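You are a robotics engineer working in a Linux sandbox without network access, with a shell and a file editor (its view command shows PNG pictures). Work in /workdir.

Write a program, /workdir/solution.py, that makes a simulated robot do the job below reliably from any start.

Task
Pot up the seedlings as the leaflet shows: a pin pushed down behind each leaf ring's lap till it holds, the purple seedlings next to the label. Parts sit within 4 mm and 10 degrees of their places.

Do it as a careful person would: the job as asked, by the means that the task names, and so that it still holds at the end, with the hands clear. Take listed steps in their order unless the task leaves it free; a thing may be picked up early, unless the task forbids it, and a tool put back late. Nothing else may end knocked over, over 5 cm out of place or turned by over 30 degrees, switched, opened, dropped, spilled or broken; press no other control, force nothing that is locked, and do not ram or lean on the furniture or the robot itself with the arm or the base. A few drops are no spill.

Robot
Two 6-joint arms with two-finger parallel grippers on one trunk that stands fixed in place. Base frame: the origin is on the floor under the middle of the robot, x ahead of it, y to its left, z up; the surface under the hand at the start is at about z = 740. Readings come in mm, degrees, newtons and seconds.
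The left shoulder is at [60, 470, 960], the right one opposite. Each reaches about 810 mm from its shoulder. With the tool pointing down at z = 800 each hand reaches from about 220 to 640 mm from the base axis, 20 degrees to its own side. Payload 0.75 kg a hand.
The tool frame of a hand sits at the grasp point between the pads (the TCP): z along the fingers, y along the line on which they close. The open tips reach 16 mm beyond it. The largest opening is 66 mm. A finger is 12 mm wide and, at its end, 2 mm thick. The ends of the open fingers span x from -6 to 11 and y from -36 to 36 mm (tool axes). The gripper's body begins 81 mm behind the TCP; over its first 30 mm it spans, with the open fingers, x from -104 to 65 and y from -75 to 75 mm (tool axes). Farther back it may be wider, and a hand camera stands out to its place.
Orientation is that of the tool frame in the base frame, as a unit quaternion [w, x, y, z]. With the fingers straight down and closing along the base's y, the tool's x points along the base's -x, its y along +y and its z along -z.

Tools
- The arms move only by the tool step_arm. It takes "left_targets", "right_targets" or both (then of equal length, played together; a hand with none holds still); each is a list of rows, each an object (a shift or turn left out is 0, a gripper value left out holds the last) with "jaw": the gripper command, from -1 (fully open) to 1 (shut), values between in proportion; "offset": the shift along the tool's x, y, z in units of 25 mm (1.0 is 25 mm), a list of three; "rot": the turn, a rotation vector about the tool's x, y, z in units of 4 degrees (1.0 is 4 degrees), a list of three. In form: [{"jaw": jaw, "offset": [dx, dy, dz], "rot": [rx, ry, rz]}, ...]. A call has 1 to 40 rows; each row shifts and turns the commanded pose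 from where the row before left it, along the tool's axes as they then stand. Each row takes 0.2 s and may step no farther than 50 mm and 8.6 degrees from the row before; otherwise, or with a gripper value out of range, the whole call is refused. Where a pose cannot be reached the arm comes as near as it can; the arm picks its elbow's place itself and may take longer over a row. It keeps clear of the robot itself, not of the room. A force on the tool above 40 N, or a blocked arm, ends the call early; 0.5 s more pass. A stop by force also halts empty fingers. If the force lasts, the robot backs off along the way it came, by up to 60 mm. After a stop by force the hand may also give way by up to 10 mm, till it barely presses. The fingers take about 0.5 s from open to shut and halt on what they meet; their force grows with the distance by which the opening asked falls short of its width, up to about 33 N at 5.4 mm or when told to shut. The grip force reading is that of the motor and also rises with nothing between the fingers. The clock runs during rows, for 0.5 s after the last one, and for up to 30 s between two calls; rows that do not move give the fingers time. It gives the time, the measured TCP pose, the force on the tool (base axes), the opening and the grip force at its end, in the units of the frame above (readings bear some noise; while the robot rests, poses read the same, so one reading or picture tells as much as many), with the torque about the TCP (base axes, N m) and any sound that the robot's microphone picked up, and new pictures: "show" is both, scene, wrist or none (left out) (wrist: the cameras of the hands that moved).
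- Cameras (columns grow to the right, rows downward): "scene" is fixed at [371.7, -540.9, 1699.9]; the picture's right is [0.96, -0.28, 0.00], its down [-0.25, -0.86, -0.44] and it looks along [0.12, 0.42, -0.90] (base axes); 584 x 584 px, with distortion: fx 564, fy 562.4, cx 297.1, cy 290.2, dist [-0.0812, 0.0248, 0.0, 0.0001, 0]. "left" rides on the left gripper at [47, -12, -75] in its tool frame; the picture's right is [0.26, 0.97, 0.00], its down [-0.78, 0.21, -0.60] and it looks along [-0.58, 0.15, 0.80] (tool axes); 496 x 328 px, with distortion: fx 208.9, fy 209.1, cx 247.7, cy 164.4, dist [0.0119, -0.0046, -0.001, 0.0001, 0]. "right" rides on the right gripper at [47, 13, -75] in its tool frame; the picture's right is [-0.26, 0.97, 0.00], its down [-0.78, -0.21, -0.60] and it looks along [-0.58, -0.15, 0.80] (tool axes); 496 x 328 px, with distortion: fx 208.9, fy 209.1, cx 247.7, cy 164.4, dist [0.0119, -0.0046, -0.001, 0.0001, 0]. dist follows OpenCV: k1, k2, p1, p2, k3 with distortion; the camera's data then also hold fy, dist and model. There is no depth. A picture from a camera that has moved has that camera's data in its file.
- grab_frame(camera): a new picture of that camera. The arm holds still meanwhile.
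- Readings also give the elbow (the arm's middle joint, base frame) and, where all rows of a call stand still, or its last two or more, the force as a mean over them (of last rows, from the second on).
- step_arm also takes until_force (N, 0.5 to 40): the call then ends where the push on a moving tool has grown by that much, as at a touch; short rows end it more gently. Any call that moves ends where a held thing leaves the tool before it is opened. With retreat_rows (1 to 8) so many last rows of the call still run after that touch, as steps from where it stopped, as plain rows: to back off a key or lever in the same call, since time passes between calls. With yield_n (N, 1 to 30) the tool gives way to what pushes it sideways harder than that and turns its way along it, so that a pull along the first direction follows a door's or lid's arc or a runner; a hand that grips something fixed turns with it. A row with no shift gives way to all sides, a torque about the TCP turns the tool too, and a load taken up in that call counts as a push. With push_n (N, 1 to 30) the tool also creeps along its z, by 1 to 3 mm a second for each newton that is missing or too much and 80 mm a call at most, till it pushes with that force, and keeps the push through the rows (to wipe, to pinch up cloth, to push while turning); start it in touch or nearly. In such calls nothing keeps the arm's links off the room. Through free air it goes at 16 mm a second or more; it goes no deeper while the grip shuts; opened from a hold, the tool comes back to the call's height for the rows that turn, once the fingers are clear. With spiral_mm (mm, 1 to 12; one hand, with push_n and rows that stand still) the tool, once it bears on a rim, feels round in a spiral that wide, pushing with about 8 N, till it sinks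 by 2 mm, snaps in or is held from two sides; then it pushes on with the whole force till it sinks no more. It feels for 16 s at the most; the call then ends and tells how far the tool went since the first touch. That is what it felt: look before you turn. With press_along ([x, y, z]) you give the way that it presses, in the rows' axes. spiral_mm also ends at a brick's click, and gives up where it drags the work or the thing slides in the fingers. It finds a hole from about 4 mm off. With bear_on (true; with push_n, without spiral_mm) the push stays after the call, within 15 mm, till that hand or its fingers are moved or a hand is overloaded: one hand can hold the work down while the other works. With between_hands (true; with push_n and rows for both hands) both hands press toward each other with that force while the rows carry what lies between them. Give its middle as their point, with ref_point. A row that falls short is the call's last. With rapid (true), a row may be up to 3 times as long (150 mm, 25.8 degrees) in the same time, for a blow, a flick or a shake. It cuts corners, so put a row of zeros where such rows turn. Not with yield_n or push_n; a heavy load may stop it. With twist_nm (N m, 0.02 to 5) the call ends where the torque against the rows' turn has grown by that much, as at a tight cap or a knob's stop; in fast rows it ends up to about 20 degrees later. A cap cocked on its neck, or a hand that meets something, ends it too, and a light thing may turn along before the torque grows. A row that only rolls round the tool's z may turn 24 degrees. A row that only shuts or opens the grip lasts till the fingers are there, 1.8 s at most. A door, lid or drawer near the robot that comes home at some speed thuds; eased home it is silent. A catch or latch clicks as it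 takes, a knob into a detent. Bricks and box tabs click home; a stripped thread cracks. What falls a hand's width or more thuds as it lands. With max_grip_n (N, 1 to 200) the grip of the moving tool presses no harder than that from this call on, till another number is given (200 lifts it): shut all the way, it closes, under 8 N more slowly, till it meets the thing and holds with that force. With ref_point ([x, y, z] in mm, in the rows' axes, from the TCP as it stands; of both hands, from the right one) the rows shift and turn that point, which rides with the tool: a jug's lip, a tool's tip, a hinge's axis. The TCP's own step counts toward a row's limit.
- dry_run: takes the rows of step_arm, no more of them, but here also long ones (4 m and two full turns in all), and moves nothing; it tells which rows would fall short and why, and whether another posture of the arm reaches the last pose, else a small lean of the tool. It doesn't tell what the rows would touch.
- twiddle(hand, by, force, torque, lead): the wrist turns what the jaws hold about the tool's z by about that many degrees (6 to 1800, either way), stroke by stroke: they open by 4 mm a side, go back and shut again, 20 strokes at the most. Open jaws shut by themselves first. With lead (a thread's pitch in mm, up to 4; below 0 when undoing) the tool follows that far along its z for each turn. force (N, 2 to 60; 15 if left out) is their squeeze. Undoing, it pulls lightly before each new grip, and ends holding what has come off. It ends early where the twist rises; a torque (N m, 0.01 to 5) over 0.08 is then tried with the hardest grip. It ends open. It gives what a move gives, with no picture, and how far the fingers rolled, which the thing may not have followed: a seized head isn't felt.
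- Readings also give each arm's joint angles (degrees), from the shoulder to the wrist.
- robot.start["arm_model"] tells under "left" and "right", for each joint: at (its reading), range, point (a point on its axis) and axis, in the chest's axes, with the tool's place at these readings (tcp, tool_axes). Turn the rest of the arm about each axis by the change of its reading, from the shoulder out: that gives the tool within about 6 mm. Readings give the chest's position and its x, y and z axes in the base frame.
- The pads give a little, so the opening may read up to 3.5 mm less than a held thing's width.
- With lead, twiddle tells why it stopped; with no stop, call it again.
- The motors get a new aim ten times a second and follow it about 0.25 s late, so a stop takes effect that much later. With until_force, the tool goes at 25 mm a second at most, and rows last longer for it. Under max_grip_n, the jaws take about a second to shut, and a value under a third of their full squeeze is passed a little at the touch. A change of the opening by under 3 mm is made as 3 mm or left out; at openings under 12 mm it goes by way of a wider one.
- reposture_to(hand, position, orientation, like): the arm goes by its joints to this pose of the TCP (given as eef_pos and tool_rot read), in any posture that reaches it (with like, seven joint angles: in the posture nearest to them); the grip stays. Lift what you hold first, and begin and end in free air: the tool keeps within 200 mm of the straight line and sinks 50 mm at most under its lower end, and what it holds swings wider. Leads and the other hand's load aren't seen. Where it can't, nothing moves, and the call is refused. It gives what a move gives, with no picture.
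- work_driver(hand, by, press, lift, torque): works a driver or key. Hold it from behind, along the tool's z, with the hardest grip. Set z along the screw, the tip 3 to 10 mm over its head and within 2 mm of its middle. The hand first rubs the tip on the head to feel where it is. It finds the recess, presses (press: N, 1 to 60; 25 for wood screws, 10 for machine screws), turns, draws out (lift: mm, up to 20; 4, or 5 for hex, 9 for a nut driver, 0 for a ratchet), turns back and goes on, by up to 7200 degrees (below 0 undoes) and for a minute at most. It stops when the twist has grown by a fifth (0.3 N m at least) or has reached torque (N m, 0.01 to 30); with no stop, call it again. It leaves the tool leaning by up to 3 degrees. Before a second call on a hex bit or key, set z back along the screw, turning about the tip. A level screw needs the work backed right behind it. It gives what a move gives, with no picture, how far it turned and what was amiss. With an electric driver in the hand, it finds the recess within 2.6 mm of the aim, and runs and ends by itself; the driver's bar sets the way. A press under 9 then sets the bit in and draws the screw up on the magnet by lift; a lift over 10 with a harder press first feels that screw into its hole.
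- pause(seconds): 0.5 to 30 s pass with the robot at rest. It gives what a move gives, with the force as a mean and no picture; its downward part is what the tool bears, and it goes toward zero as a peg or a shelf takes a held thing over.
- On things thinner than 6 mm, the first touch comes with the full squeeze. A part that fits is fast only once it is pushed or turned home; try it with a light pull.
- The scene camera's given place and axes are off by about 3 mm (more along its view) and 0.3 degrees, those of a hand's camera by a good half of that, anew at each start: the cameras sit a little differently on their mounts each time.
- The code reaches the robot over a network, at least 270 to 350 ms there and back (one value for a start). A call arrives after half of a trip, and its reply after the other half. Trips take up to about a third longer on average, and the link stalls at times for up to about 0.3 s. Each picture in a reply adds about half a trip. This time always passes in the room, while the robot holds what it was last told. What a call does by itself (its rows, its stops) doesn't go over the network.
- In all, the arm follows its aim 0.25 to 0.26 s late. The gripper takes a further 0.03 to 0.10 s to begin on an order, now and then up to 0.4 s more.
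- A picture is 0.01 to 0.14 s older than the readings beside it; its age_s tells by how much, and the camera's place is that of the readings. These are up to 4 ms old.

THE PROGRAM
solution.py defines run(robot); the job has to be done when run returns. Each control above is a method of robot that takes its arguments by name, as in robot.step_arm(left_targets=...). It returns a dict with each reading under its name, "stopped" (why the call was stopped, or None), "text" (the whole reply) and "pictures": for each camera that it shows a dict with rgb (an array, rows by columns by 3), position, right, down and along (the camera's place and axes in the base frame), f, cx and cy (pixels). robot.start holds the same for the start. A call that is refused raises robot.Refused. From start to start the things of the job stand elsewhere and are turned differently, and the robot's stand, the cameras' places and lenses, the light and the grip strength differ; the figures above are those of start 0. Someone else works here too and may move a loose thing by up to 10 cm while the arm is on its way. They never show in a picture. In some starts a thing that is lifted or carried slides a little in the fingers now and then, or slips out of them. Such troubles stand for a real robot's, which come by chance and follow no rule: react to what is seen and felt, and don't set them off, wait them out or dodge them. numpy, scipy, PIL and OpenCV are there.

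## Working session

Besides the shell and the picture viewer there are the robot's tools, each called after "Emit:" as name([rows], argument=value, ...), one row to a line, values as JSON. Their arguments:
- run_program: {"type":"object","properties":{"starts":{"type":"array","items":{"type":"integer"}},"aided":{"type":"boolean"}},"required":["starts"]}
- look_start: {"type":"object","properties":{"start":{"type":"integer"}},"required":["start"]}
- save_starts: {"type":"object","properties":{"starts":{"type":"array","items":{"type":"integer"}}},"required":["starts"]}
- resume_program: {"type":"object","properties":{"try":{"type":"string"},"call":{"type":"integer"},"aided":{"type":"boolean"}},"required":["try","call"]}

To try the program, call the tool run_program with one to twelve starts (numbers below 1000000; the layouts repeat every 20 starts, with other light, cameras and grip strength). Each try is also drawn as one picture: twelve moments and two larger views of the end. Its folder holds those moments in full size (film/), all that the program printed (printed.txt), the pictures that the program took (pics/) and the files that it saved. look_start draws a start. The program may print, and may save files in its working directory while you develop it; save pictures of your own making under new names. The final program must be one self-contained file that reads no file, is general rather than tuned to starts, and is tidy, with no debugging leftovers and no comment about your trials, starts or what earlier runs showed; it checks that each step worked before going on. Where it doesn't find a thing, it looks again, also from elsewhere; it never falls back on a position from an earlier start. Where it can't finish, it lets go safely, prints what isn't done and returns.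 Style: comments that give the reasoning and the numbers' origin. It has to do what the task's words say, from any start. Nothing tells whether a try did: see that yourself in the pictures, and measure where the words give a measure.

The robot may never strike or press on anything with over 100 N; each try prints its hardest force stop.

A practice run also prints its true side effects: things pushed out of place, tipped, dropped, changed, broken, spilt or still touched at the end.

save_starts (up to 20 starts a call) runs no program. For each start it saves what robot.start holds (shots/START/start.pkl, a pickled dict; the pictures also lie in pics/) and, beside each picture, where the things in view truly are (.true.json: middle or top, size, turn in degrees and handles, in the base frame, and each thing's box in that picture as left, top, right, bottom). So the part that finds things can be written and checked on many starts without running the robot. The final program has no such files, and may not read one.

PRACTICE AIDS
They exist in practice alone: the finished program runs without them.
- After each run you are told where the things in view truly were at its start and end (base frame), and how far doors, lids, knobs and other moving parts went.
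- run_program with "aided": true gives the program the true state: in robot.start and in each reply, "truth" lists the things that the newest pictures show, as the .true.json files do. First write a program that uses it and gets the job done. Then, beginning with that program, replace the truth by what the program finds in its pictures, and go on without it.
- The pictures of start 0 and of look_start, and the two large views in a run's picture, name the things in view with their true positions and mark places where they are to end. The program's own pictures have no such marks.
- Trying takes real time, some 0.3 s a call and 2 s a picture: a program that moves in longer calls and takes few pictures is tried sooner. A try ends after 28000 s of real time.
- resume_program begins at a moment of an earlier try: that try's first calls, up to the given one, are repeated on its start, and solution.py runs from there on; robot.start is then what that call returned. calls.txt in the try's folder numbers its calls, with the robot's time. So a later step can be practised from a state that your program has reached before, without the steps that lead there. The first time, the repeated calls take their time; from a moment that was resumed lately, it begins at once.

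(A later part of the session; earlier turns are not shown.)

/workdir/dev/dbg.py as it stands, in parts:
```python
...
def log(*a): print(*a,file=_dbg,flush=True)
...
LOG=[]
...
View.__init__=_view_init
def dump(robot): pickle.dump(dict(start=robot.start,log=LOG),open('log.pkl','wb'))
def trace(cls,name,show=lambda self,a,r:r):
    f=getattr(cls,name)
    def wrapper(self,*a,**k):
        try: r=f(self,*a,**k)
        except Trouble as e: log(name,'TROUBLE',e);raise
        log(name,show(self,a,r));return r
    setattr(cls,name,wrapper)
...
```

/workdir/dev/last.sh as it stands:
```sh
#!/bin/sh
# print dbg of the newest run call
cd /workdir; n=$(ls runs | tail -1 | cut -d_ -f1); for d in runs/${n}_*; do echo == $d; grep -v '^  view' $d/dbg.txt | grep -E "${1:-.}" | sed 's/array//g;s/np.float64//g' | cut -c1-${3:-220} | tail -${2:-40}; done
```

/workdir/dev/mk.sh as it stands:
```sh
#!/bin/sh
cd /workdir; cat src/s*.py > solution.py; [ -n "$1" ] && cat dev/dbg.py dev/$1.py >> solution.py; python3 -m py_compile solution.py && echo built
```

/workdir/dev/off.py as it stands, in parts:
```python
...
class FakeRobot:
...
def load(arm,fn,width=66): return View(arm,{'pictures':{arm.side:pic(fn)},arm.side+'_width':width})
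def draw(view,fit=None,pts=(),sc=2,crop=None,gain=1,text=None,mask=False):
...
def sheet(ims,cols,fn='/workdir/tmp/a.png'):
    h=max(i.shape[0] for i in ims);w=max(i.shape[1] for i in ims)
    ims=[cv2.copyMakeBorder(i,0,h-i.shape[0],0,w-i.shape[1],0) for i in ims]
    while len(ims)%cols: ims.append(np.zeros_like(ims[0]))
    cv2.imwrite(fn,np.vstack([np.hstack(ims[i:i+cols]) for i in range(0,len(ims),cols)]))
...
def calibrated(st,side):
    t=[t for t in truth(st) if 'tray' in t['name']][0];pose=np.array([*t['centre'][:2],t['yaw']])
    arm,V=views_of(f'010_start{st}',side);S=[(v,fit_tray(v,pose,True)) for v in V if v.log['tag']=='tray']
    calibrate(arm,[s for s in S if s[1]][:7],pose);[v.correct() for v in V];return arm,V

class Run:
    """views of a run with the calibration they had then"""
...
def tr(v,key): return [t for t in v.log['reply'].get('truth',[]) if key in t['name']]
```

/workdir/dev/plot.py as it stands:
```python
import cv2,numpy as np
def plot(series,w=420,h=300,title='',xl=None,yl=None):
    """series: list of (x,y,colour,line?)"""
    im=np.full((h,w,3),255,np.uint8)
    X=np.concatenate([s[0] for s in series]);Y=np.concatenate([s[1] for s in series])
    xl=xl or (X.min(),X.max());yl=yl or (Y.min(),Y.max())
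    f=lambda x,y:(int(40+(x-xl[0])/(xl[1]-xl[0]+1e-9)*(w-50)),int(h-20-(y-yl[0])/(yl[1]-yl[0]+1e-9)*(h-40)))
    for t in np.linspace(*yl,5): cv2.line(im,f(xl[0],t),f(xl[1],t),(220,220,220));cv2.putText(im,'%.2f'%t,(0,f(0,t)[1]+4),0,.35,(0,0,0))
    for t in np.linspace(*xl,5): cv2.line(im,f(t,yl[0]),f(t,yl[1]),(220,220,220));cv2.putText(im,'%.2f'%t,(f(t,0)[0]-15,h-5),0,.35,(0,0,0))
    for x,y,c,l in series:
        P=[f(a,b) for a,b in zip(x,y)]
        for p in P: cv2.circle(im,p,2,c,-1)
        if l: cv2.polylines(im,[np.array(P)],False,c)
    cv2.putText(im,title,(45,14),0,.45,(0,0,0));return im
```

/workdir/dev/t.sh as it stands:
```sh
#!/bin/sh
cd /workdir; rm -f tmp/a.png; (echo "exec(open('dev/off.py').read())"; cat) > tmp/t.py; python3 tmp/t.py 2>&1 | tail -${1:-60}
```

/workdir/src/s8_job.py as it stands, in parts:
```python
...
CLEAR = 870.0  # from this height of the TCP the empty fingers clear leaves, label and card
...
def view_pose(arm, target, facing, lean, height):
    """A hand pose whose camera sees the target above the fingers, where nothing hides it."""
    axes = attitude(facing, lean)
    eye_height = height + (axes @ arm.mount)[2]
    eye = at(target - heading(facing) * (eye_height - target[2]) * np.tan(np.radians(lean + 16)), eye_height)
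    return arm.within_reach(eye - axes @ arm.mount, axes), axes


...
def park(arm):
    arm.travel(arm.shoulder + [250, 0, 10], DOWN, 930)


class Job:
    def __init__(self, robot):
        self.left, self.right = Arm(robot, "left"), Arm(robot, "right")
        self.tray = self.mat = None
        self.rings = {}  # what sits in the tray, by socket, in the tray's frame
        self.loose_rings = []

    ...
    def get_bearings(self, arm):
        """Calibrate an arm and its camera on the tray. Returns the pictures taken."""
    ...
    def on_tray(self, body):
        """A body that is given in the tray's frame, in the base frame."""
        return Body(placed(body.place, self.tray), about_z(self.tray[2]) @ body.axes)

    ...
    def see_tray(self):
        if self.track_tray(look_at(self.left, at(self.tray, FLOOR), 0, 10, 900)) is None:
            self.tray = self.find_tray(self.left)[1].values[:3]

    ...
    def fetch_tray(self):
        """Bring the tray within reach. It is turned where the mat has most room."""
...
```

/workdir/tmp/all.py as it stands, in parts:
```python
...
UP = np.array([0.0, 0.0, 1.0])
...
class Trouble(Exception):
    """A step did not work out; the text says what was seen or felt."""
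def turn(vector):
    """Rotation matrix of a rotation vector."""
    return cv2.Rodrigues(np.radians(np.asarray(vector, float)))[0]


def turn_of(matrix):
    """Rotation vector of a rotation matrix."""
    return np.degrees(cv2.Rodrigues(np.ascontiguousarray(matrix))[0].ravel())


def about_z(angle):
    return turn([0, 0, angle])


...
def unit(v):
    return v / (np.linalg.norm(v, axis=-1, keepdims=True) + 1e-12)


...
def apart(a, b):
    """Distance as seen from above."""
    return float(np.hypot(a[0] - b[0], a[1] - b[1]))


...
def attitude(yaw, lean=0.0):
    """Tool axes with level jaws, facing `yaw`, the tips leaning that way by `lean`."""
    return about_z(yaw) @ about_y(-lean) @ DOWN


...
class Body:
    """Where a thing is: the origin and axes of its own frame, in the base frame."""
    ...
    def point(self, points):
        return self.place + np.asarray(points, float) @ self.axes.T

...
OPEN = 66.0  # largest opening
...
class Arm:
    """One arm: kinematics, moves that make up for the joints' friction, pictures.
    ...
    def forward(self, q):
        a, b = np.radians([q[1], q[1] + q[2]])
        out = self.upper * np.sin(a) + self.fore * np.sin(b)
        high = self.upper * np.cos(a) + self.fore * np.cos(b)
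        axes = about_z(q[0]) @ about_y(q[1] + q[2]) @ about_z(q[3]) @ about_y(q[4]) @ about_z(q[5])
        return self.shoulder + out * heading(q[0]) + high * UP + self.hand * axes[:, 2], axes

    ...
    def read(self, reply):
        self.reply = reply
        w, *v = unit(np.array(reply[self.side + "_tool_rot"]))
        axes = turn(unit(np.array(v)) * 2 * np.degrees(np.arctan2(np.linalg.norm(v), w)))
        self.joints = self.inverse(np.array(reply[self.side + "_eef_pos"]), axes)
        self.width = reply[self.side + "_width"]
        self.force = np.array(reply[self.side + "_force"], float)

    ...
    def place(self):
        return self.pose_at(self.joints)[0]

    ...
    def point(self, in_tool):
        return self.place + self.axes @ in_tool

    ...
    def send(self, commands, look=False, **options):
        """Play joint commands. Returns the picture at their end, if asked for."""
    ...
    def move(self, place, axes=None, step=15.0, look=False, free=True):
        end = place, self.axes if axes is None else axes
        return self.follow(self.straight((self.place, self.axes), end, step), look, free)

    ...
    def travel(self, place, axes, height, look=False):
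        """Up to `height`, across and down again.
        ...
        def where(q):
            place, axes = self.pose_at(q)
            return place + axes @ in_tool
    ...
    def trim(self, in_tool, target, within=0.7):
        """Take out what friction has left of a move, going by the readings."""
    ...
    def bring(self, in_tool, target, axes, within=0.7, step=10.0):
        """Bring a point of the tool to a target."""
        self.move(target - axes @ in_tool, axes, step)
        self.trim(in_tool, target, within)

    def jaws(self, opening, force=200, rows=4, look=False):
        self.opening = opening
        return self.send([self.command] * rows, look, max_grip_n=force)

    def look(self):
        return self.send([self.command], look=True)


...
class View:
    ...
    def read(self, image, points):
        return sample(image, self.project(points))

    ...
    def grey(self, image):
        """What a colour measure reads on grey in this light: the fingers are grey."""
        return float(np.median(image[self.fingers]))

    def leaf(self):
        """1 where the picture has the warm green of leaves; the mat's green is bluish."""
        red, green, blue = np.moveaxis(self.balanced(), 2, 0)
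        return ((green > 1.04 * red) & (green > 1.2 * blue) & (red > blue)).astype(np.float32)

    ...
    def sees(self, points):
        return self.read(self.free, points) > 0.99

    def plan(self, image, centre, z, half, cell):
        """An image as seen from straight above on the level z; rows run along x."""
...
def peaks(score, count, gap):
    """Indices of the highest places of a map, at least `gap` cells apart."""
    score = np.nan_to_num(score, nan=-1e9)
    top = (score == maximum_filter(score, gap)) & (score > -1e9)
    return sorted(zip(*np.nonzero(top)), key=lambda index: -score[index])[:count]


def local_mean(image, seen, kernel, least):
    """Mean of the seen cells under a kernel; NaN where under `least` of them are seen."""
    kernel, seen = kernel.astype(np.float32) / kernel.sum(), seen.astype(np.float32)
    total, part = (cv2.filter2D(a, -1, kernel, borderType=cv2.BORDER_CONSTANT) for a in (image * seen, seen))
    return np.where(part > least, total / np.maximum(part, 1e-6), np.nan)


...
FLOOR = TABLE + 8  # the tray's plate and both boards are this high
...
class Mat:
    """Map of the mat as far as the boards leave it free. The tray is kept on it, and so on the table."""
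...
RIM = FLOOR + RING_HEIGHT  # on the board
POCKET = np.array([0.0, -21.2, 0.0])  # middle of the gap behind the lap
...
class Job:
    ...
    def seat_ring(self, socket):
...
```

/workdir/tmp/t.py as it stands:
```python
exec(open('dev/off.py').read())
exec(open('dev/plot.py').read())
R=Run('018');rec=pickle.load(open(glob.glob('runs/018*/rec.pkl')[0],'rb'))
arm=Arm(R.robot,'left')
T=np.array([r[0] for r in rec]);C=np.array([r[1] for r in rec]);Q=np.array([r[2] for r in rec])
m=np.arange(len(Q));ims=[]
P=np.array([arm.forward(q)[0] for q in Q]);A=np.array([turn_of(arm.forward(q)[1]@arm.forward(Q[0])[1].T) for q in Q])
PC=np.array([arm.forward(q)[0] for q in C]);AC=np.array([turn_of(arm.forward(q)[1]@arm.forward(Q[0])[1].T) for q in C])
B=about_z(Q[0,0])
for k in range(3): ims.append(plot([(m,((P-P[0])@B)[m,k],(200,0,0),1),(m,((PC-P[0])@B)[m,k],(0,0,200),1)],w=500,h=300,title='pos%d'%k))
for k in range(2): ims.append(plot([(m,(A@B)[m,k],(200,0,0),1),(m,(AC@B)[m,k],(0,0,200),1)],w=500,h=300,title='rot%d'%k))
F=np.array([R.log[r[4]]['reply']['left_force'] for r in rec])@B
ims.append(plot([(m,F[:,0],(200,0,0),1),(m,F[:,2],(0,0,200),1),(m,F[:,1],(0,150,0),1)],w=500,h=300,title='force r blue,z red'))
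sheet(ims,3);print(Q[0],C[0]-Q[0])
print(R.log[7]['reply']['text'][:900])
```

View /workdir/tmp/a.png

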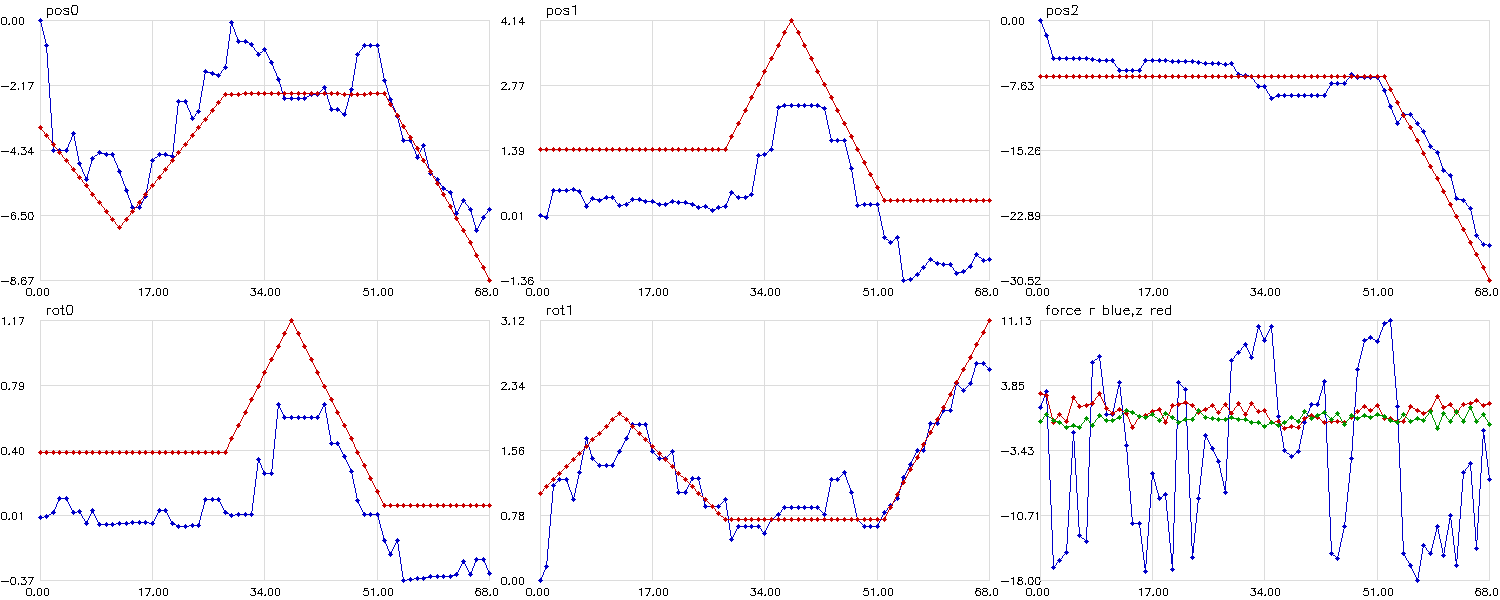

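```bash
cd /workdir; dev/t.sh <<'E'
exec(open('dev/plot.py').read())
R=Run('018');rec=pickle.load(open(glob.glob('runs/018*/rec.pkl')[0],'rb'))
arm=Arm(R.robot,'left')
C=np.array([r[1] for r in rec]);Q=np.array([r[2] for r in rec])
def J6(q):
    p,a=arm.forward(q);o=[]
    for d in np.eye(6)*.01:
        p2,a2=arm.forward(q+d);o.append(np.r_[(p2-p)/1000,np.radians(turn_of(a2@a.T))]/np.radians(.01))
    return np.array(o).T
TAU=np.array([-J6(r[2]).T@np.r_[R.log[r[4]]['reply']['left_force'],R.log[r[4]]['reply']['left_torque']] for r in rec])
ims=[plot([((C-Q)[:,j],TAU[:,j],(200,0,0),0)],w=330,h=250,title='j%d torque vs my lag'%j) for j in range(6)]
n=np.arange(len(Q))
ims+=[plot([(n,TAU[:,j],(200,0,0),1)],w=330,h=250,title='j%d torque'%j) for j in range(6)]
sheet(ims,3)
E
```

```text
(no output)
```

View /workdir/tmp/a.png

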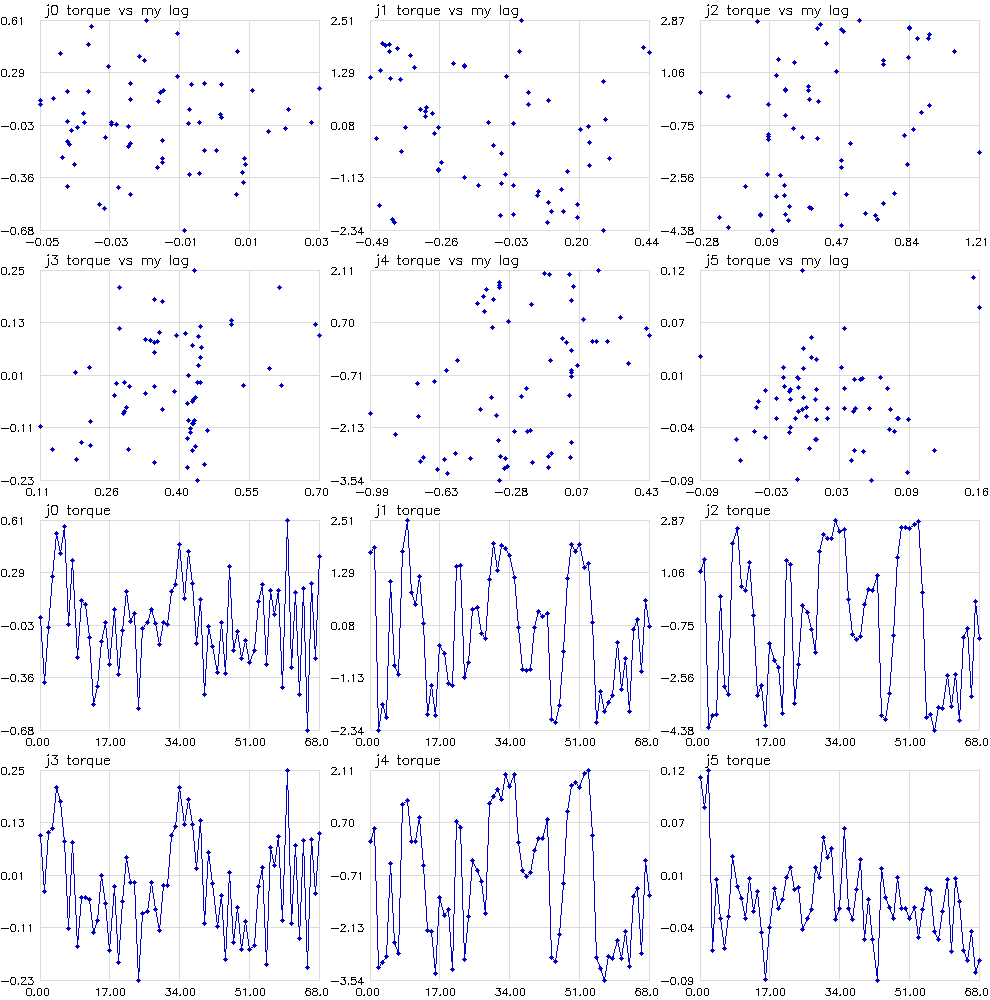

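```bash
cd /workdir; dev/t.sh <<'E'
R=Run('016_start0')
n=len(R.log)
ims=[draw(R[k],sc=1.6,crop=(40,0,456,260),text=k,gain=1.1) for k in (n-7,n-6,n-4,n-3,n-2,n-1)]
sheet(ims,2)
print([ (t['centre'],t['yaw'],t['tilt'],t['size']) for t in tr(R[n-3],'pin')])
E
```

```text
[([499.0, 228.0, 768.0], 177.0, 2, [3.0, 3.0, 40.0])]
```

View /workdir/tmp/a.png

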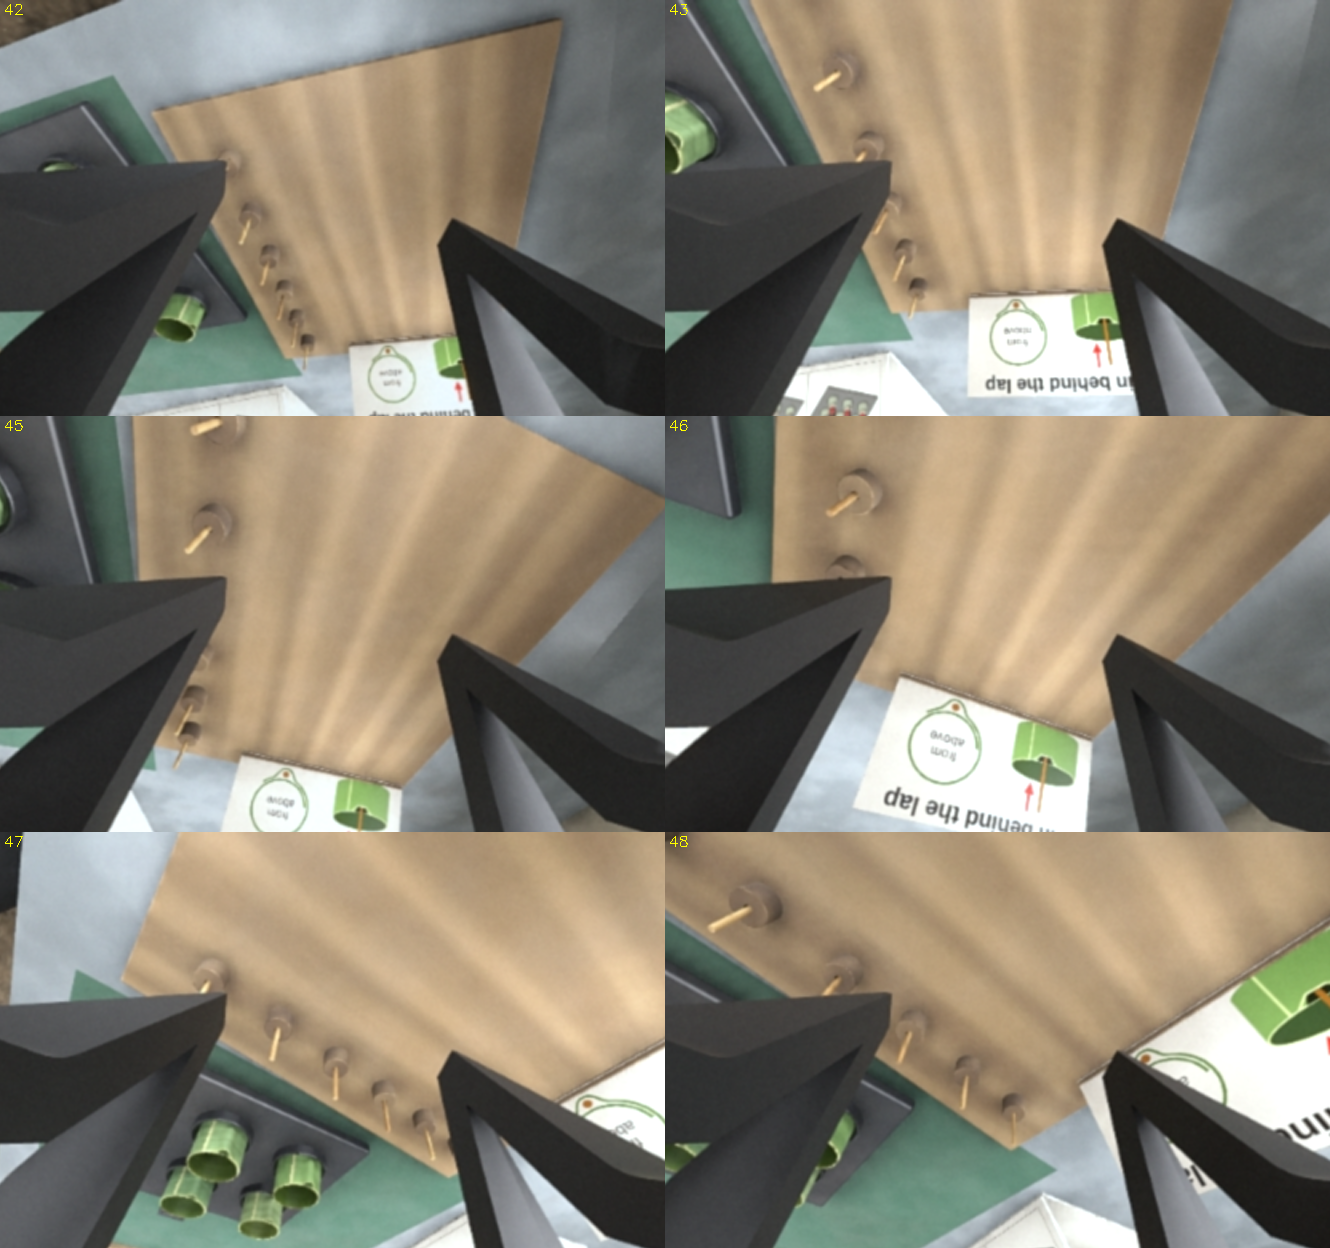

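```bash
cd /workdir; cat > src/s6_pin.py <<'E'
# ---------------------------------------------------------------------------
# Pins. A pin's frame lies at its upper end, z up along it.
# ---------------------------------------------------------------------------
PIN_LENGTH, PIN_RADIUS = 40.0, 1.5
PIN_POINT = np.array([0.0, 0.0, -PIN_LENGTH])
PIN_SHOWS = 24.0  # this much of a pin stands out of its holder


def straw(view):
    """High where the picture is pale and orange, as the pins are against wood, tray and leaf."""
    return 0.7 * view.warmth - 0.6 * view.greenness + 0.4 * view.light


def streak(view, image, points, along):
    """By how much the image is higher at points than on both sides of a pin lying `along`."""
    side = 3.2 * unit(np.cross(along, points - view.eye))
    return view.read(image, points) - np.maximum(view.read(image, points + side), view.read(image, points - side))


def pin_score(view, tops, along, shows):
    """How much the picture looks like a pin whose end is at `tops` and that shows that far."""
    def level(image, distances):
        return np.array([np.tanh(streak(view, image, tops - d * along, along) / 25) * 25 for d in distances])

    image, shaft = straw(view), np.linspace(1, shows - 2, 8)
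    score = np.sort(level(image, shaft), 0)[1:].mean(0) - np.maximum(level(image, (-5, -9)), 0).mean(0)
    return np.minimum(score, 3 * level(view.warmth, shaft).mean(0))  # a board's edge is pale, but no warmer


def search_pins(view, centre, half):
    """Pins that stand in their holders: pale upright lines that end at the right height."""
    grid = view.plan(view.light, centre, FLOOR + PIN_LENGTH, half, 1.0)[2]
    # Straight under the camera a pin is only a dot, and far off it is too thin.
    distance = np.linalg.norm(grid - view.eye, axis=-1)
    usable = view.sees(grid) & view.sees(grid - PIN_SHOWS * UP) & (distance < 270)
    usable &= np.linalg.norm((grid - view.eye)[..., :2], axis=-1) > 0.2 * distance
    warm, seen, _ = view.plan(view.warmth - view.grey(view.warmth), centre, FLOOR, half, 1.0)
    green = view.plan(view.greenness - view.grey(view.greenness), centre, FLOOR, half, 1.0)[0]
    usable &= local_mean((warm > 10) & (green < -3), seen, np.ones((21, 21)), 0.5) > 0.8  # on wood
    score = np.full(usable.shape, np.nan)
    score[usable] = pin_score(view, grid[usable], UP, PIN_SHOWS)
    found = []
    for index in peaks(np.where(score > 4, score, np.nan), 12, 31):
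        pin = Body(grid[index], np.eye(3))
        pin.score = score[index]
        found.append(pin)
    return found
E
dev/t.sh 80 <<'E'
R=Run('016_start0')
n=len(R.log)
T=np.array([[367+44*k*np.cos(np.radians(3.3)),235.5-44*k*np.sin(np.radians(3.3))] for k in range(6)])
for k in range(n-7,n):
    v=R[k];out=[]
    for p in search_pins(v,(470,280),200):
        d=np.linalg.norm(T-p.place[:2],axis=1);i=d.argmin()
        out.append(f'{i}:{(p.place[:2]-T[i]).round()}/{p.score:.0f}' if d[i]<10 else f'FALSE{p.place[:2]}/{p.score:.0f}')
    print(k,*out)
for st in (10,3,15,12):
    arm,V=calibrated(st,'left')
    for k,v in enumerate(V):
        if v.log['tag']=='board': print(st,k,v.tool_place.round(),[(*p.place[:2].round().astype(int).tolist(),int(p.score)) for p in search_pins(v,(450,330),220)])
E
```

```text
42 1:[-3. -2.]/16 2:[-8.  1.]/9
43 1:[-2. -3.]/22 4:[-6. -1.]/17
44 3:[-2. -3.]/22 4:[-3. -1.]/21
45 0:[-1. -4.]/22 1:[-3. -2.]/21 FALSE[521. 228.]/6
46 3:[-2. -3.]/21
47 1:[-3. -1.]/20 2:[-4. -0.]/18 4:[-5. -1.]/13 3:[-2. -3.]/13 FALSE[585. 365.]/5
48 1:[-2. -1.]/22 3:[-3. -1.]/21 4:[-4. -0.]/20 FALSE[605. 367.]/10 5:[-8.  2.]/8 FALSE[581. 406.]/4 FALSE[599. 201.]/4
10 16 [298. 348. 944.] [(308, 231, 22), (298, 382, 7), (348, 229, 5)]
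10 17 [328. 285. 895.] [(310, 229, 21), (352, 225, 19), (417, 360, 17), (344, 362, 7), (335, 288, 4)]
10 18 [358. 342. 866.] [(419, 361, 20), (434, 343, 10), (345, 361, 5), (418, 381, 4)]
10 19 [394. 346. 864.] [(308, 232, 20), (419, 367, 18), (504, 361, 12), (405, 283, 6), (480, 216, 5), (378, 371, 4)]
10 20 [315. 346. 865.] [(419, 362, 21)]
10 21 [317. 232. 824.] [(309, 230, 20), (350, 225, 17), (344, 194, 9), (443, 343, 6), (319, 197, 6), (485, 212, 5), (284, 200, 5), (385, 190, 5), (451, 216, 4), (426, 267, 4)]
10 22 [385. 229. 816.] [(352, 226, 23), (416, 353, 22), (445, 216, 13), (395, 222, 10), (491, 211, 8), (441, 341, 5), (410, 285, 4)]
10 23 [353. 323. 815.] [(419, 363, 21), (350, 228, 18), (343, 363, 7), (509, 368, 7), (417, 381, 6), (436, 347, 5)]
3 16 [330. 353. 944.] [(355, 228, 17)]
3 17 [361. 289. 894.] [(356, 225, 19), (463, 360, 19), (388, 359, 6), (489, 346, 5), (466, 383, 4)]
3 18 [388. 349. 864.] [(461, 359, 21), (389, 357, 4)]
3 19 [429. 355. 864.] [(358, 236, 15), (465, 366, 13), (484, 222, 9), (550, 362, 8)]
3 20 [349. 352. 864.] [(462, 359, 22), (302, 375, 9), (390, 359, 7)]
3 21 [347. 238. 825.] [(356, 226, 22), (380, 283, 21), (311, 357, 20), (396, 223, 18), (454, 218, 16), (494, 215, 14), (486, 343, 7), (527, 211, 7), (473, 268, 5), (380, 196, 4)]
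3 22 [418. 236. 816.] [(398, 223, 23), (462, 355, 22), (442, 219, 15), (481, 216, 11), (480, 271, 6), (530, 211, 6)]
3 23 [388. 331. 815.] [(458, 360, 21), (480, 347, 8), (388, 359, 7), (467, 383, 5), (532, 355, 4)]
15 16 [343. 370. 947.] [(366, 271, 17), (321, 271, 14), (340, 425, 6)]
15 17 [372. 312. 899.] [(367, 271, 20), (410, 271, 18), (462, 413, 13), (386, 332, 12), (456, 271, 10), (494, 272, 6), (491, 246, 6)]
15 18 [401. 375. 862.] [(496, 272, 19), (462, 413, 17), (536, 273, 9), (404, 401, 7), (471, 379, 5)]
15 19 [443. 373. 867.] [(464, 418, 18), (365, 273, 18), (421, 421, 16), (495, 274, 14), (462, 290, 6), (531, 280, 6)]
15 20 [363. 372. 865.] []
15 21 [364. 265. 828.] [(365, 271, 19), (408, 271, 15), (453, 271, 9), (322, 274, 9), (550, 271, 7), (486, 270, 7), (370, 238, 6), (390, 238, 6), (352, 238, 4), (486, 323, 4), (486, 238, 4)]
15 22 [434. 265. 817.] [(409, 272, 22), (461, 406, 19), (389, 326, 19), (496, 272, 13), (451, 272, 12), (551, 271, 7)]
15 23 [403. 354. 817.] [(408, 273, 23), (460, 413, 19), (550, 417, 8), (448, 311, 7)]
12 16 [371. 428. 944.] [(370, 314, 11), (413, 316, 9)]
12 17 [404. 363. 895.] [(371, 313, 19), (414, 315, 16), (504, 455, 12), (457, 316, 12), (540, 318, 10), (500, 317, 9), (357, 445, 8), (433, 377, 8), (508, 294, 4)]
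12 18 [432. 419. 866.] [(508, 458, 17), (540, 319, 16), (591, 460, 4)]
12 19 [472. 423. 865.] [(510, 462, 17), (502, 318, 13), (575, 329, 6), (459, 453, 4), (377, 326, 4)]
12 20 [391. 424. 864.] []
12 21 [391. 310. 825.] [(371, 315, 17), (411, 315, 15), (457, 316, 15), (543, 317, 13), (495, 316, 11), (580, 317, 7), (376, 283, 6), (423, 284, 5)]
12 22 [459. 305. 814.] [(455, 316, 18), (590, 317, 13), (507, 316, 11), (536, 317, 9), (434, 370, 9), (492, 434, 7)]
12 23 [429. 402. 815.] [(500, 455, 17), (413, 319, 17), (590, 317, 13), (583, 459, 6)]
```

```bash
cd /workdir; cat >> dev/dbg.py <<'E'
def _pack(o):
    if isinstance(o,(Job,Arm,Mat,Body)): return ('OBJ',type(o).__name__,{k:_pack(v) for k,v in vars(o).items() if k not in('robot','fit','reply','view')})
    if isinstance(o,dict): return {k:_pack(v) for k,v in o.items()}
    if isinstance(o,list): return [_pack(v) for v in o]
    return o
def _unpack(o):
    if isinstance(o,tuple) and len(o)==3 and isinstance(o[0],str) and o[0]=='OBJ':
        x=object.__new__(globals()[o[1]]);vars(x).update({k:_unpack(v) for k,v in o[2].items()});return x
    if isinstance(o,dict): return {k:_unpack(v) for k,v in o.items()}
    if isinstance(o,list): return [_unpack(v) for v in o]
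    return o
def checkpoint(j,name,robot):
    t=max(j.left.reply['time'],j.right.reply['time'])
    pickle.dump((_pack(j),t,robot.start if not hasattr(robot,'first') else robot.first),open(name+'.state','wb'));log('CHECKPOINT',name,'t=%.1f'%t)
def restore(robot):
    import glob
    best=None
    for f in sorted(glob.glob('/workdir/runs/*/*.state')):
        s=pickle.load(open(f,'rb'))
        if np.abs(s[0][2]['left'][2]['joints']-Arm.__dict__['inverse'](_unpack(s[0][2]['left']),*_pose(robot.start,'left'))).max()<0.6 and abs(s[1]-robot.start['time'])<8 and (best is None or abs(s[1]-robot.start['time'])<=abs(best[1]-robot.start['time'])): best=s;log('state',f)
    j=_unpack(best[0]);robot.first=best[2]
    for k,v in vars(Job(type('R',(),{'start':best[2]}))).items(): vars(j).setdefault(k,v)
    for a in j.left,j.right:
        for k,v in vars(Arm(type('R',(),{'start':best[2]}),a.side)).items(): vars(a).setdefault(k,v)
        a.robot=robot;a.read(robot.start)
    return j
def _pose(reply,side):
    w,*v=unit(np.array(reply[side+'_tool_rot']));return np.array(reply[side+'_eef_pos']),turn(unit(np.array(v))*2*np.degrees(np.arctan2(np.linalg.norm(v),w)))
def dump(robot): pickle.dump(dict(start=getattr(robot,'first',robot.start),log=LOG),open('log.pkl','wb'))
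def B(b): return None if b is None else (b.place.round(1),round(float(b.yaw),1),round(b.tilt,1))
def tru(arm,key,near):
    T=[t for t in arm.reply.get('truth',[]) if key in t['name']]
    if not T: return None
    t=min(T,key=lambda t:apart(t['centre'],near));return (t['centre'],t['yaw'],t['tilt']) if apart(t['centre'],near)<45 else None
E
python3 - <<'E'
p='/workdir/src/s6_pin.py';s=open(p).read()
s=s.replace("(-5, -9)","(-3, -6, -9)").replace("np.where(score > 4, score, np.nan)","np.where(score > 11, score, np.nan)")
s=s.replace("PIN_SHOWS =","PIN_IN_HAND = np.array([3.5, 0.0, 8.0])  # the pads hold its last 7 mm; 10 stay above the ring\nPIN_SHOWS =")
s=s.replace('''    return found
''','''    return found


''')
open(p,'w').write(s)
p='/workdir/src/s8_job.py';s=open(p).read()
s=s.replace("self.loose_rings = []","self.loose_rings, self.loose_pins = [], []")
open(p,'w').write(s)
open('/workdir/src/s9b_pins.py','w').write('''
    # -- step 3: the pins --

    def find_pins(self):
        """Look over the board from the left, so that the row of pins runs across the picture."""
        self.loose_pins = []
        for y, x in itertools.product((270, 350, 210, 430), (400, 520)):
            view = self.left.travel(*view_pose(self.left, np.array([x, y, RIM]), -70, 5, 875), CLEAR, look=True)
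            for pin in search_pins(view, (x, y), 170):
                if all(apart(pin.place, other.place) > 20 for other in self.loose_pins):
                    self.loose_pins.append(pin)
            if self.loose_pins:
                return
        raise Trouble("no pin is seen")

    def take_pin(self, pin, lean):
        arm = self.left
        axes = attitude(arm.facing(pin.place) - 20, lean)
        for _ in range(3):
            view = arm.travel(pin.place + 35 * UP - axes @ PIN_IN_HAND, axes, 830, look=True)
            seen = search_pins(view, pin.place, 30)
            if not seen:
                raise Trouble("the pin is no longer where it was")
            moved, pin = apart(seen[0].place, pin.place), seen[0]
            if moved < 8:
                break
        arm.opening = 16
        arm.bring(PIN_IN_HAND, pin.place, axes, 1.0)
        arm.jaws(0)
        return Body(arm.axes.T @ (pin.place - arm.place), arm.axes.T)
''')
open('/workdir/dev/e10.py','w').write('''
trace(Job,'find_pins',lambda s,a,r:[(x.place,x.score) for x in s.loose_pins])
trace(Job,'take_pin',lambda s,a,r:(r.place,r.axes[:,2],s.left.width,s.left.reply['left_grip_force']))
trace(Job,'seat_ring',lambda s,a,r:(B(s.rings[a[0]]),s.left.reply['time']))
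def run(robot):
    j=Job(robot)
    try:
        park(j.right)
        V=j.get_bearings(j.left)
        j.mat=Mat(V,j.tray)
        j.fetch_tray()
        for k in range(3): j.seat_ring(k)
        for k in range(3,6):
            try: j.seat_ring(k)
            except Trouble: j.loose_rings=[];j.left.opening=OPEN;j.seat_ring(k)
        j.see_tray()
        checkpoint(j,'rings',robot)
        a=j.left
        j.find_pins()
        held=j.take_pin(j.loose_pins.pop(0),0)
        a.look();a.move(a.place+50*UP,look=True)
        ring=j.on_tray(j.rings[3]);tip=held.point(PIN_POINT)
        for facing in (0,-25):
            axes=attitude(j.tray[2]+180+facing,0)
            for h in (30,12,4):
                a.travel(ring.point(POCKET)+h*UP-axes@tip,axes,850*(h==30));a.trim(tip,ring.point(POCKET)+h*UP);v=a.look();log(v.n,h,a.point(tip),tru(a,'pin',a.place))
    except Trouble as e: log('TROUBLE',e)
    finally: dump(robot)
''')
E
dev/mk.sh e10
```

```text
built
```

Emit:
run_program(starts=[0,12], aided=true)

```text
start 0: the program crashed; ended at 369 s after 130 calls; force stops 0; side effects: none; picture: runs/019_start0/film.png
truly, at the start (base frame, mm): black potting tray middle [503.0, -23.0, 757.0], turned -97.0 degrees; rolled leaf ring middle [373.0, 390.0, 765.0], turned -78.0 degrees; green plug seedling middle [385.0, -238.0, 789.0], turned -86.0 degrees; rolled leaf ring middle [369.0, 315.0, 765.0], turned -133.0 degrees; green plug seedling middle [505.0, -309.0, 789.0], turned -86.0 degrees; rolled leaf ring middle [457.0, 384.0, 765.0], turned -33.0 degrees; green plug seedling middle [397.0, -397.0, 789.0], turned -86.0 degrees; rolled leaf ring middle [452.0, 308.0, 765.0], turned -88.0 degrees; purple plug seedling middle [499.0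, -229.0, 789.0], turned -86.0 degrees; rolled leaf ring middle [539.0, 382.0, 765.0], turned -113.0 degrees; purple plug seedling middle [391.0, -317.0, 789.0], turned -86.0 degrees; rolled leaf ring middle [535.0, 302.0, 765.0], turned -58.0 degrees; purple plug seedling middle [516.0, -404.0, 789.0], turned 121.0 degrees; yellow row label middle [594.0, -282.0, 789.0], turned -86.0 degrees; parts board middle [475.0, -311.0, 754.0], turned -86.0 degrees; seed cloth middle [677.0, -500.0, 764.0], its own corners [[578.0, -481.0, 754.0], [652.0, -509.0, 741.0], [769.0, -518.0, 741.0], [669.0, -460.0, 778.0]], 14% lying open
truly, at the end (base frame, mm): black potting tray middle [430.0, 76.0, 757.0], turned -177.0 degrees; rolled leaf ring middle [498.0, 125.0, 771.0], turned -178.0 degrees; green plug seedling middle [385.0, -238.0, 789.0], turned -86.0 degrees; rolled leaf ring middle [429.0, 122.0, 771.0], turned -179.0 degrees; green plug seedling middle [505.0, -309.0, 789.0], turned -86.0 degrees; rolled leaf ring middle [359.0, 120.0, 771.0], turned -178.0 degrees; green plug seedling middle [397.0, -397.0, 789.0], turned -86.0 degrees; rolled leaf ring middle [431.0, 55.0, 774.0], turned -178.0 degrees; purple plug seedling middle [499.0, -229.0, 789.0], turned -86.0 degrees; rolled leaf ring middle [362.0, 49.0, 771.0], turned -178.0 degrees; purple plug seedling middle [391.0, -317.0, 789.0], turned -86.0 degrees; rolled leaf ring middle [501.0, 57.0, 771.0], turned -177.0 degrees; purple plug seedling middle [516.0, -404.0, 789.0], turned 121.0 degrees; yellow row label middle [594.0, -282.0, 789.0], turned -86.0 degrees; palm rib pin middle [455.0, 230.0, 768.0], turned 177.0 degrees; palm rib pin middle [499.0, 228.0, 768.0], turned 177.0 degrees
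Traceback (most recent call last):
  File "solution.py", line 1236, in run
    checkpoint(j,'rings',robot)
    ~~~~~~~~~~^^^^^^^^^^^^^^^^^
  File "solution.py", line 1199, in checkpoint
    pickle.dump((_pack(j),t,robot.start if not hasattr(robot,'first') else robot.first),open(name+'.state','wb'));log('CHECKPOINT',name,'t=%.1f'%t)
    ~~~~~~~~~~~^^^^^^^^^^^^^^^^^^^^^^^^^^^^^^^^^^^^^^^^^^^^^^^^^^^^^^^^^^^^^^^^^^^^^^^^^^^^^^^^^^^^^^^^^^^^^^^^^^
AttributeError: Can't get local object 'Robot.__getattr__.<locals>.call'

During handling of the above exception, another exception occurred:

Traceback (most recent call last):
  File "solution.py", line 1247, in run
    finally: dump(robot)
             ~~~~^^^^^^^
  File "solution.py", line 1214, in dump
    def dump(robot): pickle.dump(dict(start=getattr(robot,'first',robot.start),log=LOG),open('log.pkl','wb'))
                     ~~~~~~~~~~~^^^^^^^^^^^^^^^^^^^^^^^^^^^^^^^^^^^^^^^^^^^^^^^^^^^^^^^^^^^^^^^^^^^^^^^^^^^^^
AttributeError: Can't get local object 'Robot.__getattr__.<locals>.call'

start 12: the program crashed; ended at 301 s after 102 calls; force stops 0; side effects: pot ring is still touched; picture: runs/019_start12/film.png
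truly, at the start (base frame, mm): black potting tray middle [480.0, 97.0, 757.0], turned -74.0 degrees; rolled leaf ring middle [366.0, 470.0, 765.0], turned -74.0 degrees; green plug seedling middle [386.0, -106.0, 789.0], turned 162.0 degrees; rolled leaf ring middle [368.0, 394.0, 765.0], turned -129.0 degrees; green plug seedling middle [507.0, -204.0, 789.0], turned -94.0 degrees; rolled leaf ring middle [451.0, 469.0, 765.0], turned -29.0 degrees; green plug seedling middle [386.0, -275.0, 789.0], turned -94.0 degrees; rolled leaf ring middle [450.0, 393.0, 765.0], turned -84.0 degrees; purple plug seedling middle [513.0, -124.0, 789.0], turned -94.0 degrees; rolled leaf ring middle [532.0, 473.0, 765.0], turned -109.0 degrees; purple plug seedling middle [392.0, -196.0, 789.0], turned -94.0 degrees; rolled leaf ring middle [533.0, 392.0, 765.0], turned -54.0 degrees; purple plug seedling middle [501.0, -284.0, 789.0], turned -94.0 degrees; yellow row label middle [599.0, -191.0, 789.0], turned -94.0 degrees; palm rib pin middle [371.0, 315.0, 768.0], turned -179.0 degrees; palm rib pin middle [415.0, 315.0, 768.0], turned -179.0 degrees
truly, at the end (base frame, mm): black potting tray middle [435.0, 103.0, 757.0], turned 180.0 degrees; rolled leaf ring middle [367.0, 150.0, 805.0], turned -179.0 degrees; green plug seedling middle [386.0, -106.0, 789.0], turned 162.0 degrees; rolled leaf ring middle [365.0, 149.0, 771.0], turned 178.0 degrees; green plug seedling middle [507.0, -204.0, 789.0], turned -94.0 degrees; rolled leaf ring middle [451.0, 469.0, 765.0], turned -29.0 degrees; green plug seedling middle [386.0, -275.0, 789.0], turned -94.0 degrees; rolled leaf ring middle [505.0, 79.0, 771.0], turned 179.0 degrees; purple plug seedling middle [513.0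, -124.0, 789.0], turned -94.0 degrees; rolled leaf ring middle [365.0, 79.0, 771.0], turned 179.0 degrees; purple plug seedling middle [392.0, -196.0, 789.0], turned -94.0 degrees; rolled leaf ring middle [435.0, 80.0, 771.0], turned 179.0 degrees; purple plug seedling middle [501.0, -284.0, 789.0], turned -94.0 degrees; yellow row label middle [599.0, -191.0, 789.0], turned -94.0 degrees; parts board middle [487.0, 401.0, 786.0], turned -89.0 degrees; parts board middle [477.0, -202.0, 754.0], turned -94.0 degrees
Traceback (most recent call last):
  File "solution.py", line 1247, in run
    finally: dump(robot)
             ~~~~^^^^^^^
  File "solution.py", line 1214, in dump
    def dump(robot): pickle.dump(dict(start=getattr(robot,'first',robot.start),log=LOG),open('log.pkl','wb'))
                     ~~~~~~~~~~~^^^^^^^^^^^^^^^^^^^^^^^^^^^^^^^^^^^^^^^^^^^^^^^^^^^^^^^^^^^^^^^^^^^^^^^^^^^^^
AttributeError: Can't get local object 'Robot.__getattr__.<locals>.call'
```

```bash
cd /workdir; dev/last.sh . 40 200 | grep -v 'STOP.*row [56]'
```

```text
== runs/019_start0
 STOP left stopped in row 4 (left hand): the held thing left the tool; the commanded pose is now the  [543.74 378.16 784.57] 35.0 1.8
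seat_ring ((([ 71.2,  25.7, 788.6]), -0.2, 0.6), 166.4)
seat_ring ((([  2.8,  21.2, 792.3]), 1.7, 3.3), 203.5)
 STOP left stopped in row 4 (left hand): the held thing left the tool; the commanded pose is now the  [535.79 301.87 781.89] 35.0 2.3
seat_ring ((([-68.7,  23.7, 788.2]), 1.0, 0.6), 252.2)
 STOP left stopped in row 4 (left hand): the held thing left the tool; the commanded pose is now the  [455.32 384.86 782.96] 35.0 1.2
seat_ring ((([ 70. , -45.1, 789. ]), -0.3, 0.7), 298.7)
 STOP left stopped in row 4 (left hand): the held thing left the tool; the commanded pose is now the  [369.93 310.33 782.21] 35.2 2.6
seat_ring ((([  0.5, -44.6, 788.7]), -1.5, 0.4), 329.0)
seat_ring ((([-69.2, -44.4, 788.5]), -0.4, 0.5), 364.9)
== runs/019_start12
seat_ring ((([ 71.1,  25.3, 788.3]), -0.9, 0.5), 146.4)
 STOP left stopped in row 4 (left hand): the held thing left the tool; the commanded pose is now the  [531.66 407.26 779.89] 35.1 1.8
seat_ring ((([  1.2,  25.1, 788.1]), 0.0, 0.5), 191.7)
seat_ring ((([-69.3,  25.7, 787.5]), -0.5, 0.9), 232.2)
seat_ring TROUBLE the tray is no longer where it was
 STOP left stopped in row 4 (left hand): the held thing left the tool; the commanded pose is now the  [364.02 478.27 782.6 ] 35.0 0.8
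seat_ring TROUBLE the tray is no longer where it was
TROUBLE the tray is no longer where it was
```

```bash
cd /workdir; python3 - <<'E'
p='dev/dbg.py';s=open(p).read()
s=s.replace("robot.start if not hasattr(robot,'first') else robot.first","vars(robot).get('first',robot.start)").replace("getattr(robot,'first',robot.start)","vars(robot).get('first',robot.start)")
s=s.replace("def dump(robot): pickle.dump(dict(start=robot.start,log=LOG),open('log.pkl','wb'))\n","")
open(p,'w').write(s)
E
cat > dev/e9.py <<'E'
def run(robot):
    a=Arm(robot,'left');r=Arm(robot,'right');park(r)
    rec=[];rng=np.random.default_rng(0);E=np.eye(6);tip=np.array([3.5,0,47])
    def cmd(cs,tag):
        q0=a.joints.copy();a.send(cs);rec.append((tag,np.array(cs),q0,a.joints.copy(),a.force.copy()))
    for name,place,lean in (('far',(500,50,850.),0),('lean',(500,50,850.),16),('near',(360,120,850.),0)):
        a.travel(np.array(place),attitude(-20,lean),900)
        base=a.joints.copy();mid=np.array([0,-.45,.2,.3,-.2,0])
        # hold all but one joint in the middle of their bands; step that one
        for rep in range(14):
            for j,sizes,half in ((4,(.2,.4,.8),.18),(3,(.2,.4,.8),.2),(1,(.2,.4),.8)):
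                size=rng.choice(sizes)*(-1 if a.joints[j]>base[j] else 1)*rng.choice([1,1,1,-1])
                hold=a.joints+mid;c=hold+E[j]*(size+np.sign(size)*half)
                cmd([c,c,c,hold+E[j]*size] if rep%2 else [c,c],(name,j,size,rep%2))
    pickle.dump(rec,open('rec.pkl','wb'))
E
dev/mk.sh e9
```

```text
built
```

Emit:
run_program(starts=[0], aided=true)

```text
start 0: the program crashed; ended at 10 s after 4 calls; force stops 0; side effects: none; picture: runs/020_start0/film.png
truly, at the start (base frame, mm): black potting tray middle [503.0, -23.0, 757.0], turned -97.0 degrees; rolled leaf ring middle [373.0, 390.0, 765.0], turned -78.0 degrees; green plug seedling middle [385.0, -238.0, 789.0], turned -86.0 degrees; rolled leaf ring middle [369.0, 315.0, 765.0], turned -133.0 degrees; green plug seedling middle [505.0, -309.0, 789.0], turned -86.0 degrees; rolled leaf ring middle [457.0, 384.0, 765.0], turned -33.0 degrees; green plug seedling middle [397.0, -397.0, 789.0], turned -86.0 degrees; rolled leaf ring middle [452.0, 308.0, 765.0], turned -88.0 degrees; purple plug seedling middle [499.0, -229.0, 789.0], turned -86.0 degrees; rolled leaf ring middle [539.0, 382.0, 765.0], turned -113.0 degrees; purple plug seedling middle [391.0, -317.0, 789.0], turned -86.0 degrees; rolled leaf ring middle [535.0, 302.0, 765.0], turned -58.0 degrees; purple plug seedling middle [516.0, -404.0, 789.0], turned 121.0 degrees; yellow row label middle [594.0, -282.0, 789.0], turned -86.0 degrees; parts board middle [475.0, -311.0, 754.0], turned -86.0 degrees; seed cloth middle [677.0, -500.0, 764.0], its own corners [[578.0, -481.0, 754.0], [652.0, -509.0, 741.0], [769.0, -518.0, 741.0], [669.0, -460.0, 778.0]], 14% lying open
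truly, at the end (base frame, mm): black potting tray middle [503.0, -23.0, 757.0], turned -97.0 degrees; rolled leaf ring middle [373.0, 390.0, 765.0], turned -78.0 degrees; green plug seedling middle [385.0, -238.0, 789.0], turned -86.0 degrees; rolled leaf ring middle [369.0, 315.0, 765.0], turned -133.0 degrees; green plug seedling middle [505.0, -309.0, 789.0], turned -86.0 degrees; green plug seedling middle [397.0, -397.0, 789.0], turned -86.0 degrees; rolled leaf ring middle [452.0, 308.0, 765.0], turned -88.0 degrees; purple plug seedling middle [499.0, -229.0, 789.0], turned -86.0 degrees; rolled leaf ring middle [539.0, 382.0, 765.0], turned -113.0 degrees; purple plug seedling middle [391.0, -317.0, 789.0], turned -86.0 degrees; rolled leaf ring middle [535.0, 302.0, 765.0], turned -58.0 degrees; purple plug seedling middle [516.0, -404.0, 789.0], turned 121.0 degrees; yellow row label middle [594.0, -282.0, 789.0], turned -86.0 degrees; parts board middle [489.0, 314.0, 786.0], turned -93.0 degrees; parts board middle [475.0, -311.0, 754.0], turned -86.0 degrees; leaflet middle [823.0, -42.0, 873.0], turned -81.0 degrees
Traceback (most recent call last):
  File "solution.py", line 1232, in run
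    cmd([c,c,c,hold+E[j]*size] if rep%2 else [c,c],(name,j,size,rep%2))
    ~~~^^^^^^^^^^^^^^^^^^^^^^^^^^^^^^^^^^^^^^^^^^^^^^^^^^^^^^^^^^^^^^^^
  File "solution.py", line 1223, in cmd
    q0=a.joints.copy();a.send(cs);rec.append((tag,np.array(cs),q0,a.joints.copy(),a.force.copy()))
                       ~~~~~~^^^^
  File "solution.py", line 263, in send
    raise Trouble(f"the {self.side} arm stopped: {stopped or 'out of reach'}")
<run_path>.Trouble: the left arm stopped: out of reach
```

```bash
cd /workdir; dev/t.sh 70 <<'E'
rec=pickle.load(open(glob.glob('runs/020*/rec.pkl')[0],'rb'));arm=Arm(FakeRobot(0),'left')
tip=np.array([3.5,0,47])
def P(q): p,a=arm.forward(q);return p+a@tip
for name in('far','lean','near'):
  for j in (4,3,1):
    S=[r for r in rec if r[0][:2]==(name,j)]
    Eq=np.array([r[3]-r[2]-np.eye(6)[j]*r[0][2] for r in S]);sg=np.array([np.sign(r[0][2]) for r in S])
    Ep=np.array([(P(r[3])-P(r[2]+np.eye(6)[j]*r[0][2]))@about_z(r[2][0]) for r in S])
    print(name,j,'q2=%.0f'%S[0][2][2],'dq mean',Eq.mean(0)[:5],'sd',Eq.std(0)[:5],'over',(Eq[:,j]*sg).mean().round(2),'tip mean',Ep.mean(0),'sd',Ep.std(0))
for r in rec[42:66]: print(r[0][1:],(r[3]-r[2])[:5],'cmd-q',(r[1][-1]-r[3])[:5],(r[4]@about_z(r[2][0])))
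E
```

```text
Traceback (most recent call last):
  File "/workdir/tmp/t.py", line 2, in <module>
    rec=pickle.load(open(glob.glob('runs/020*/rec.pkl')[0],'rb'));arm=Arm(FakeRobot(0),'left')
                         ~~~~~~~~~~~~~~~~~~~~~~~~~~~~~~^^^
IndexError: list index out of range
```

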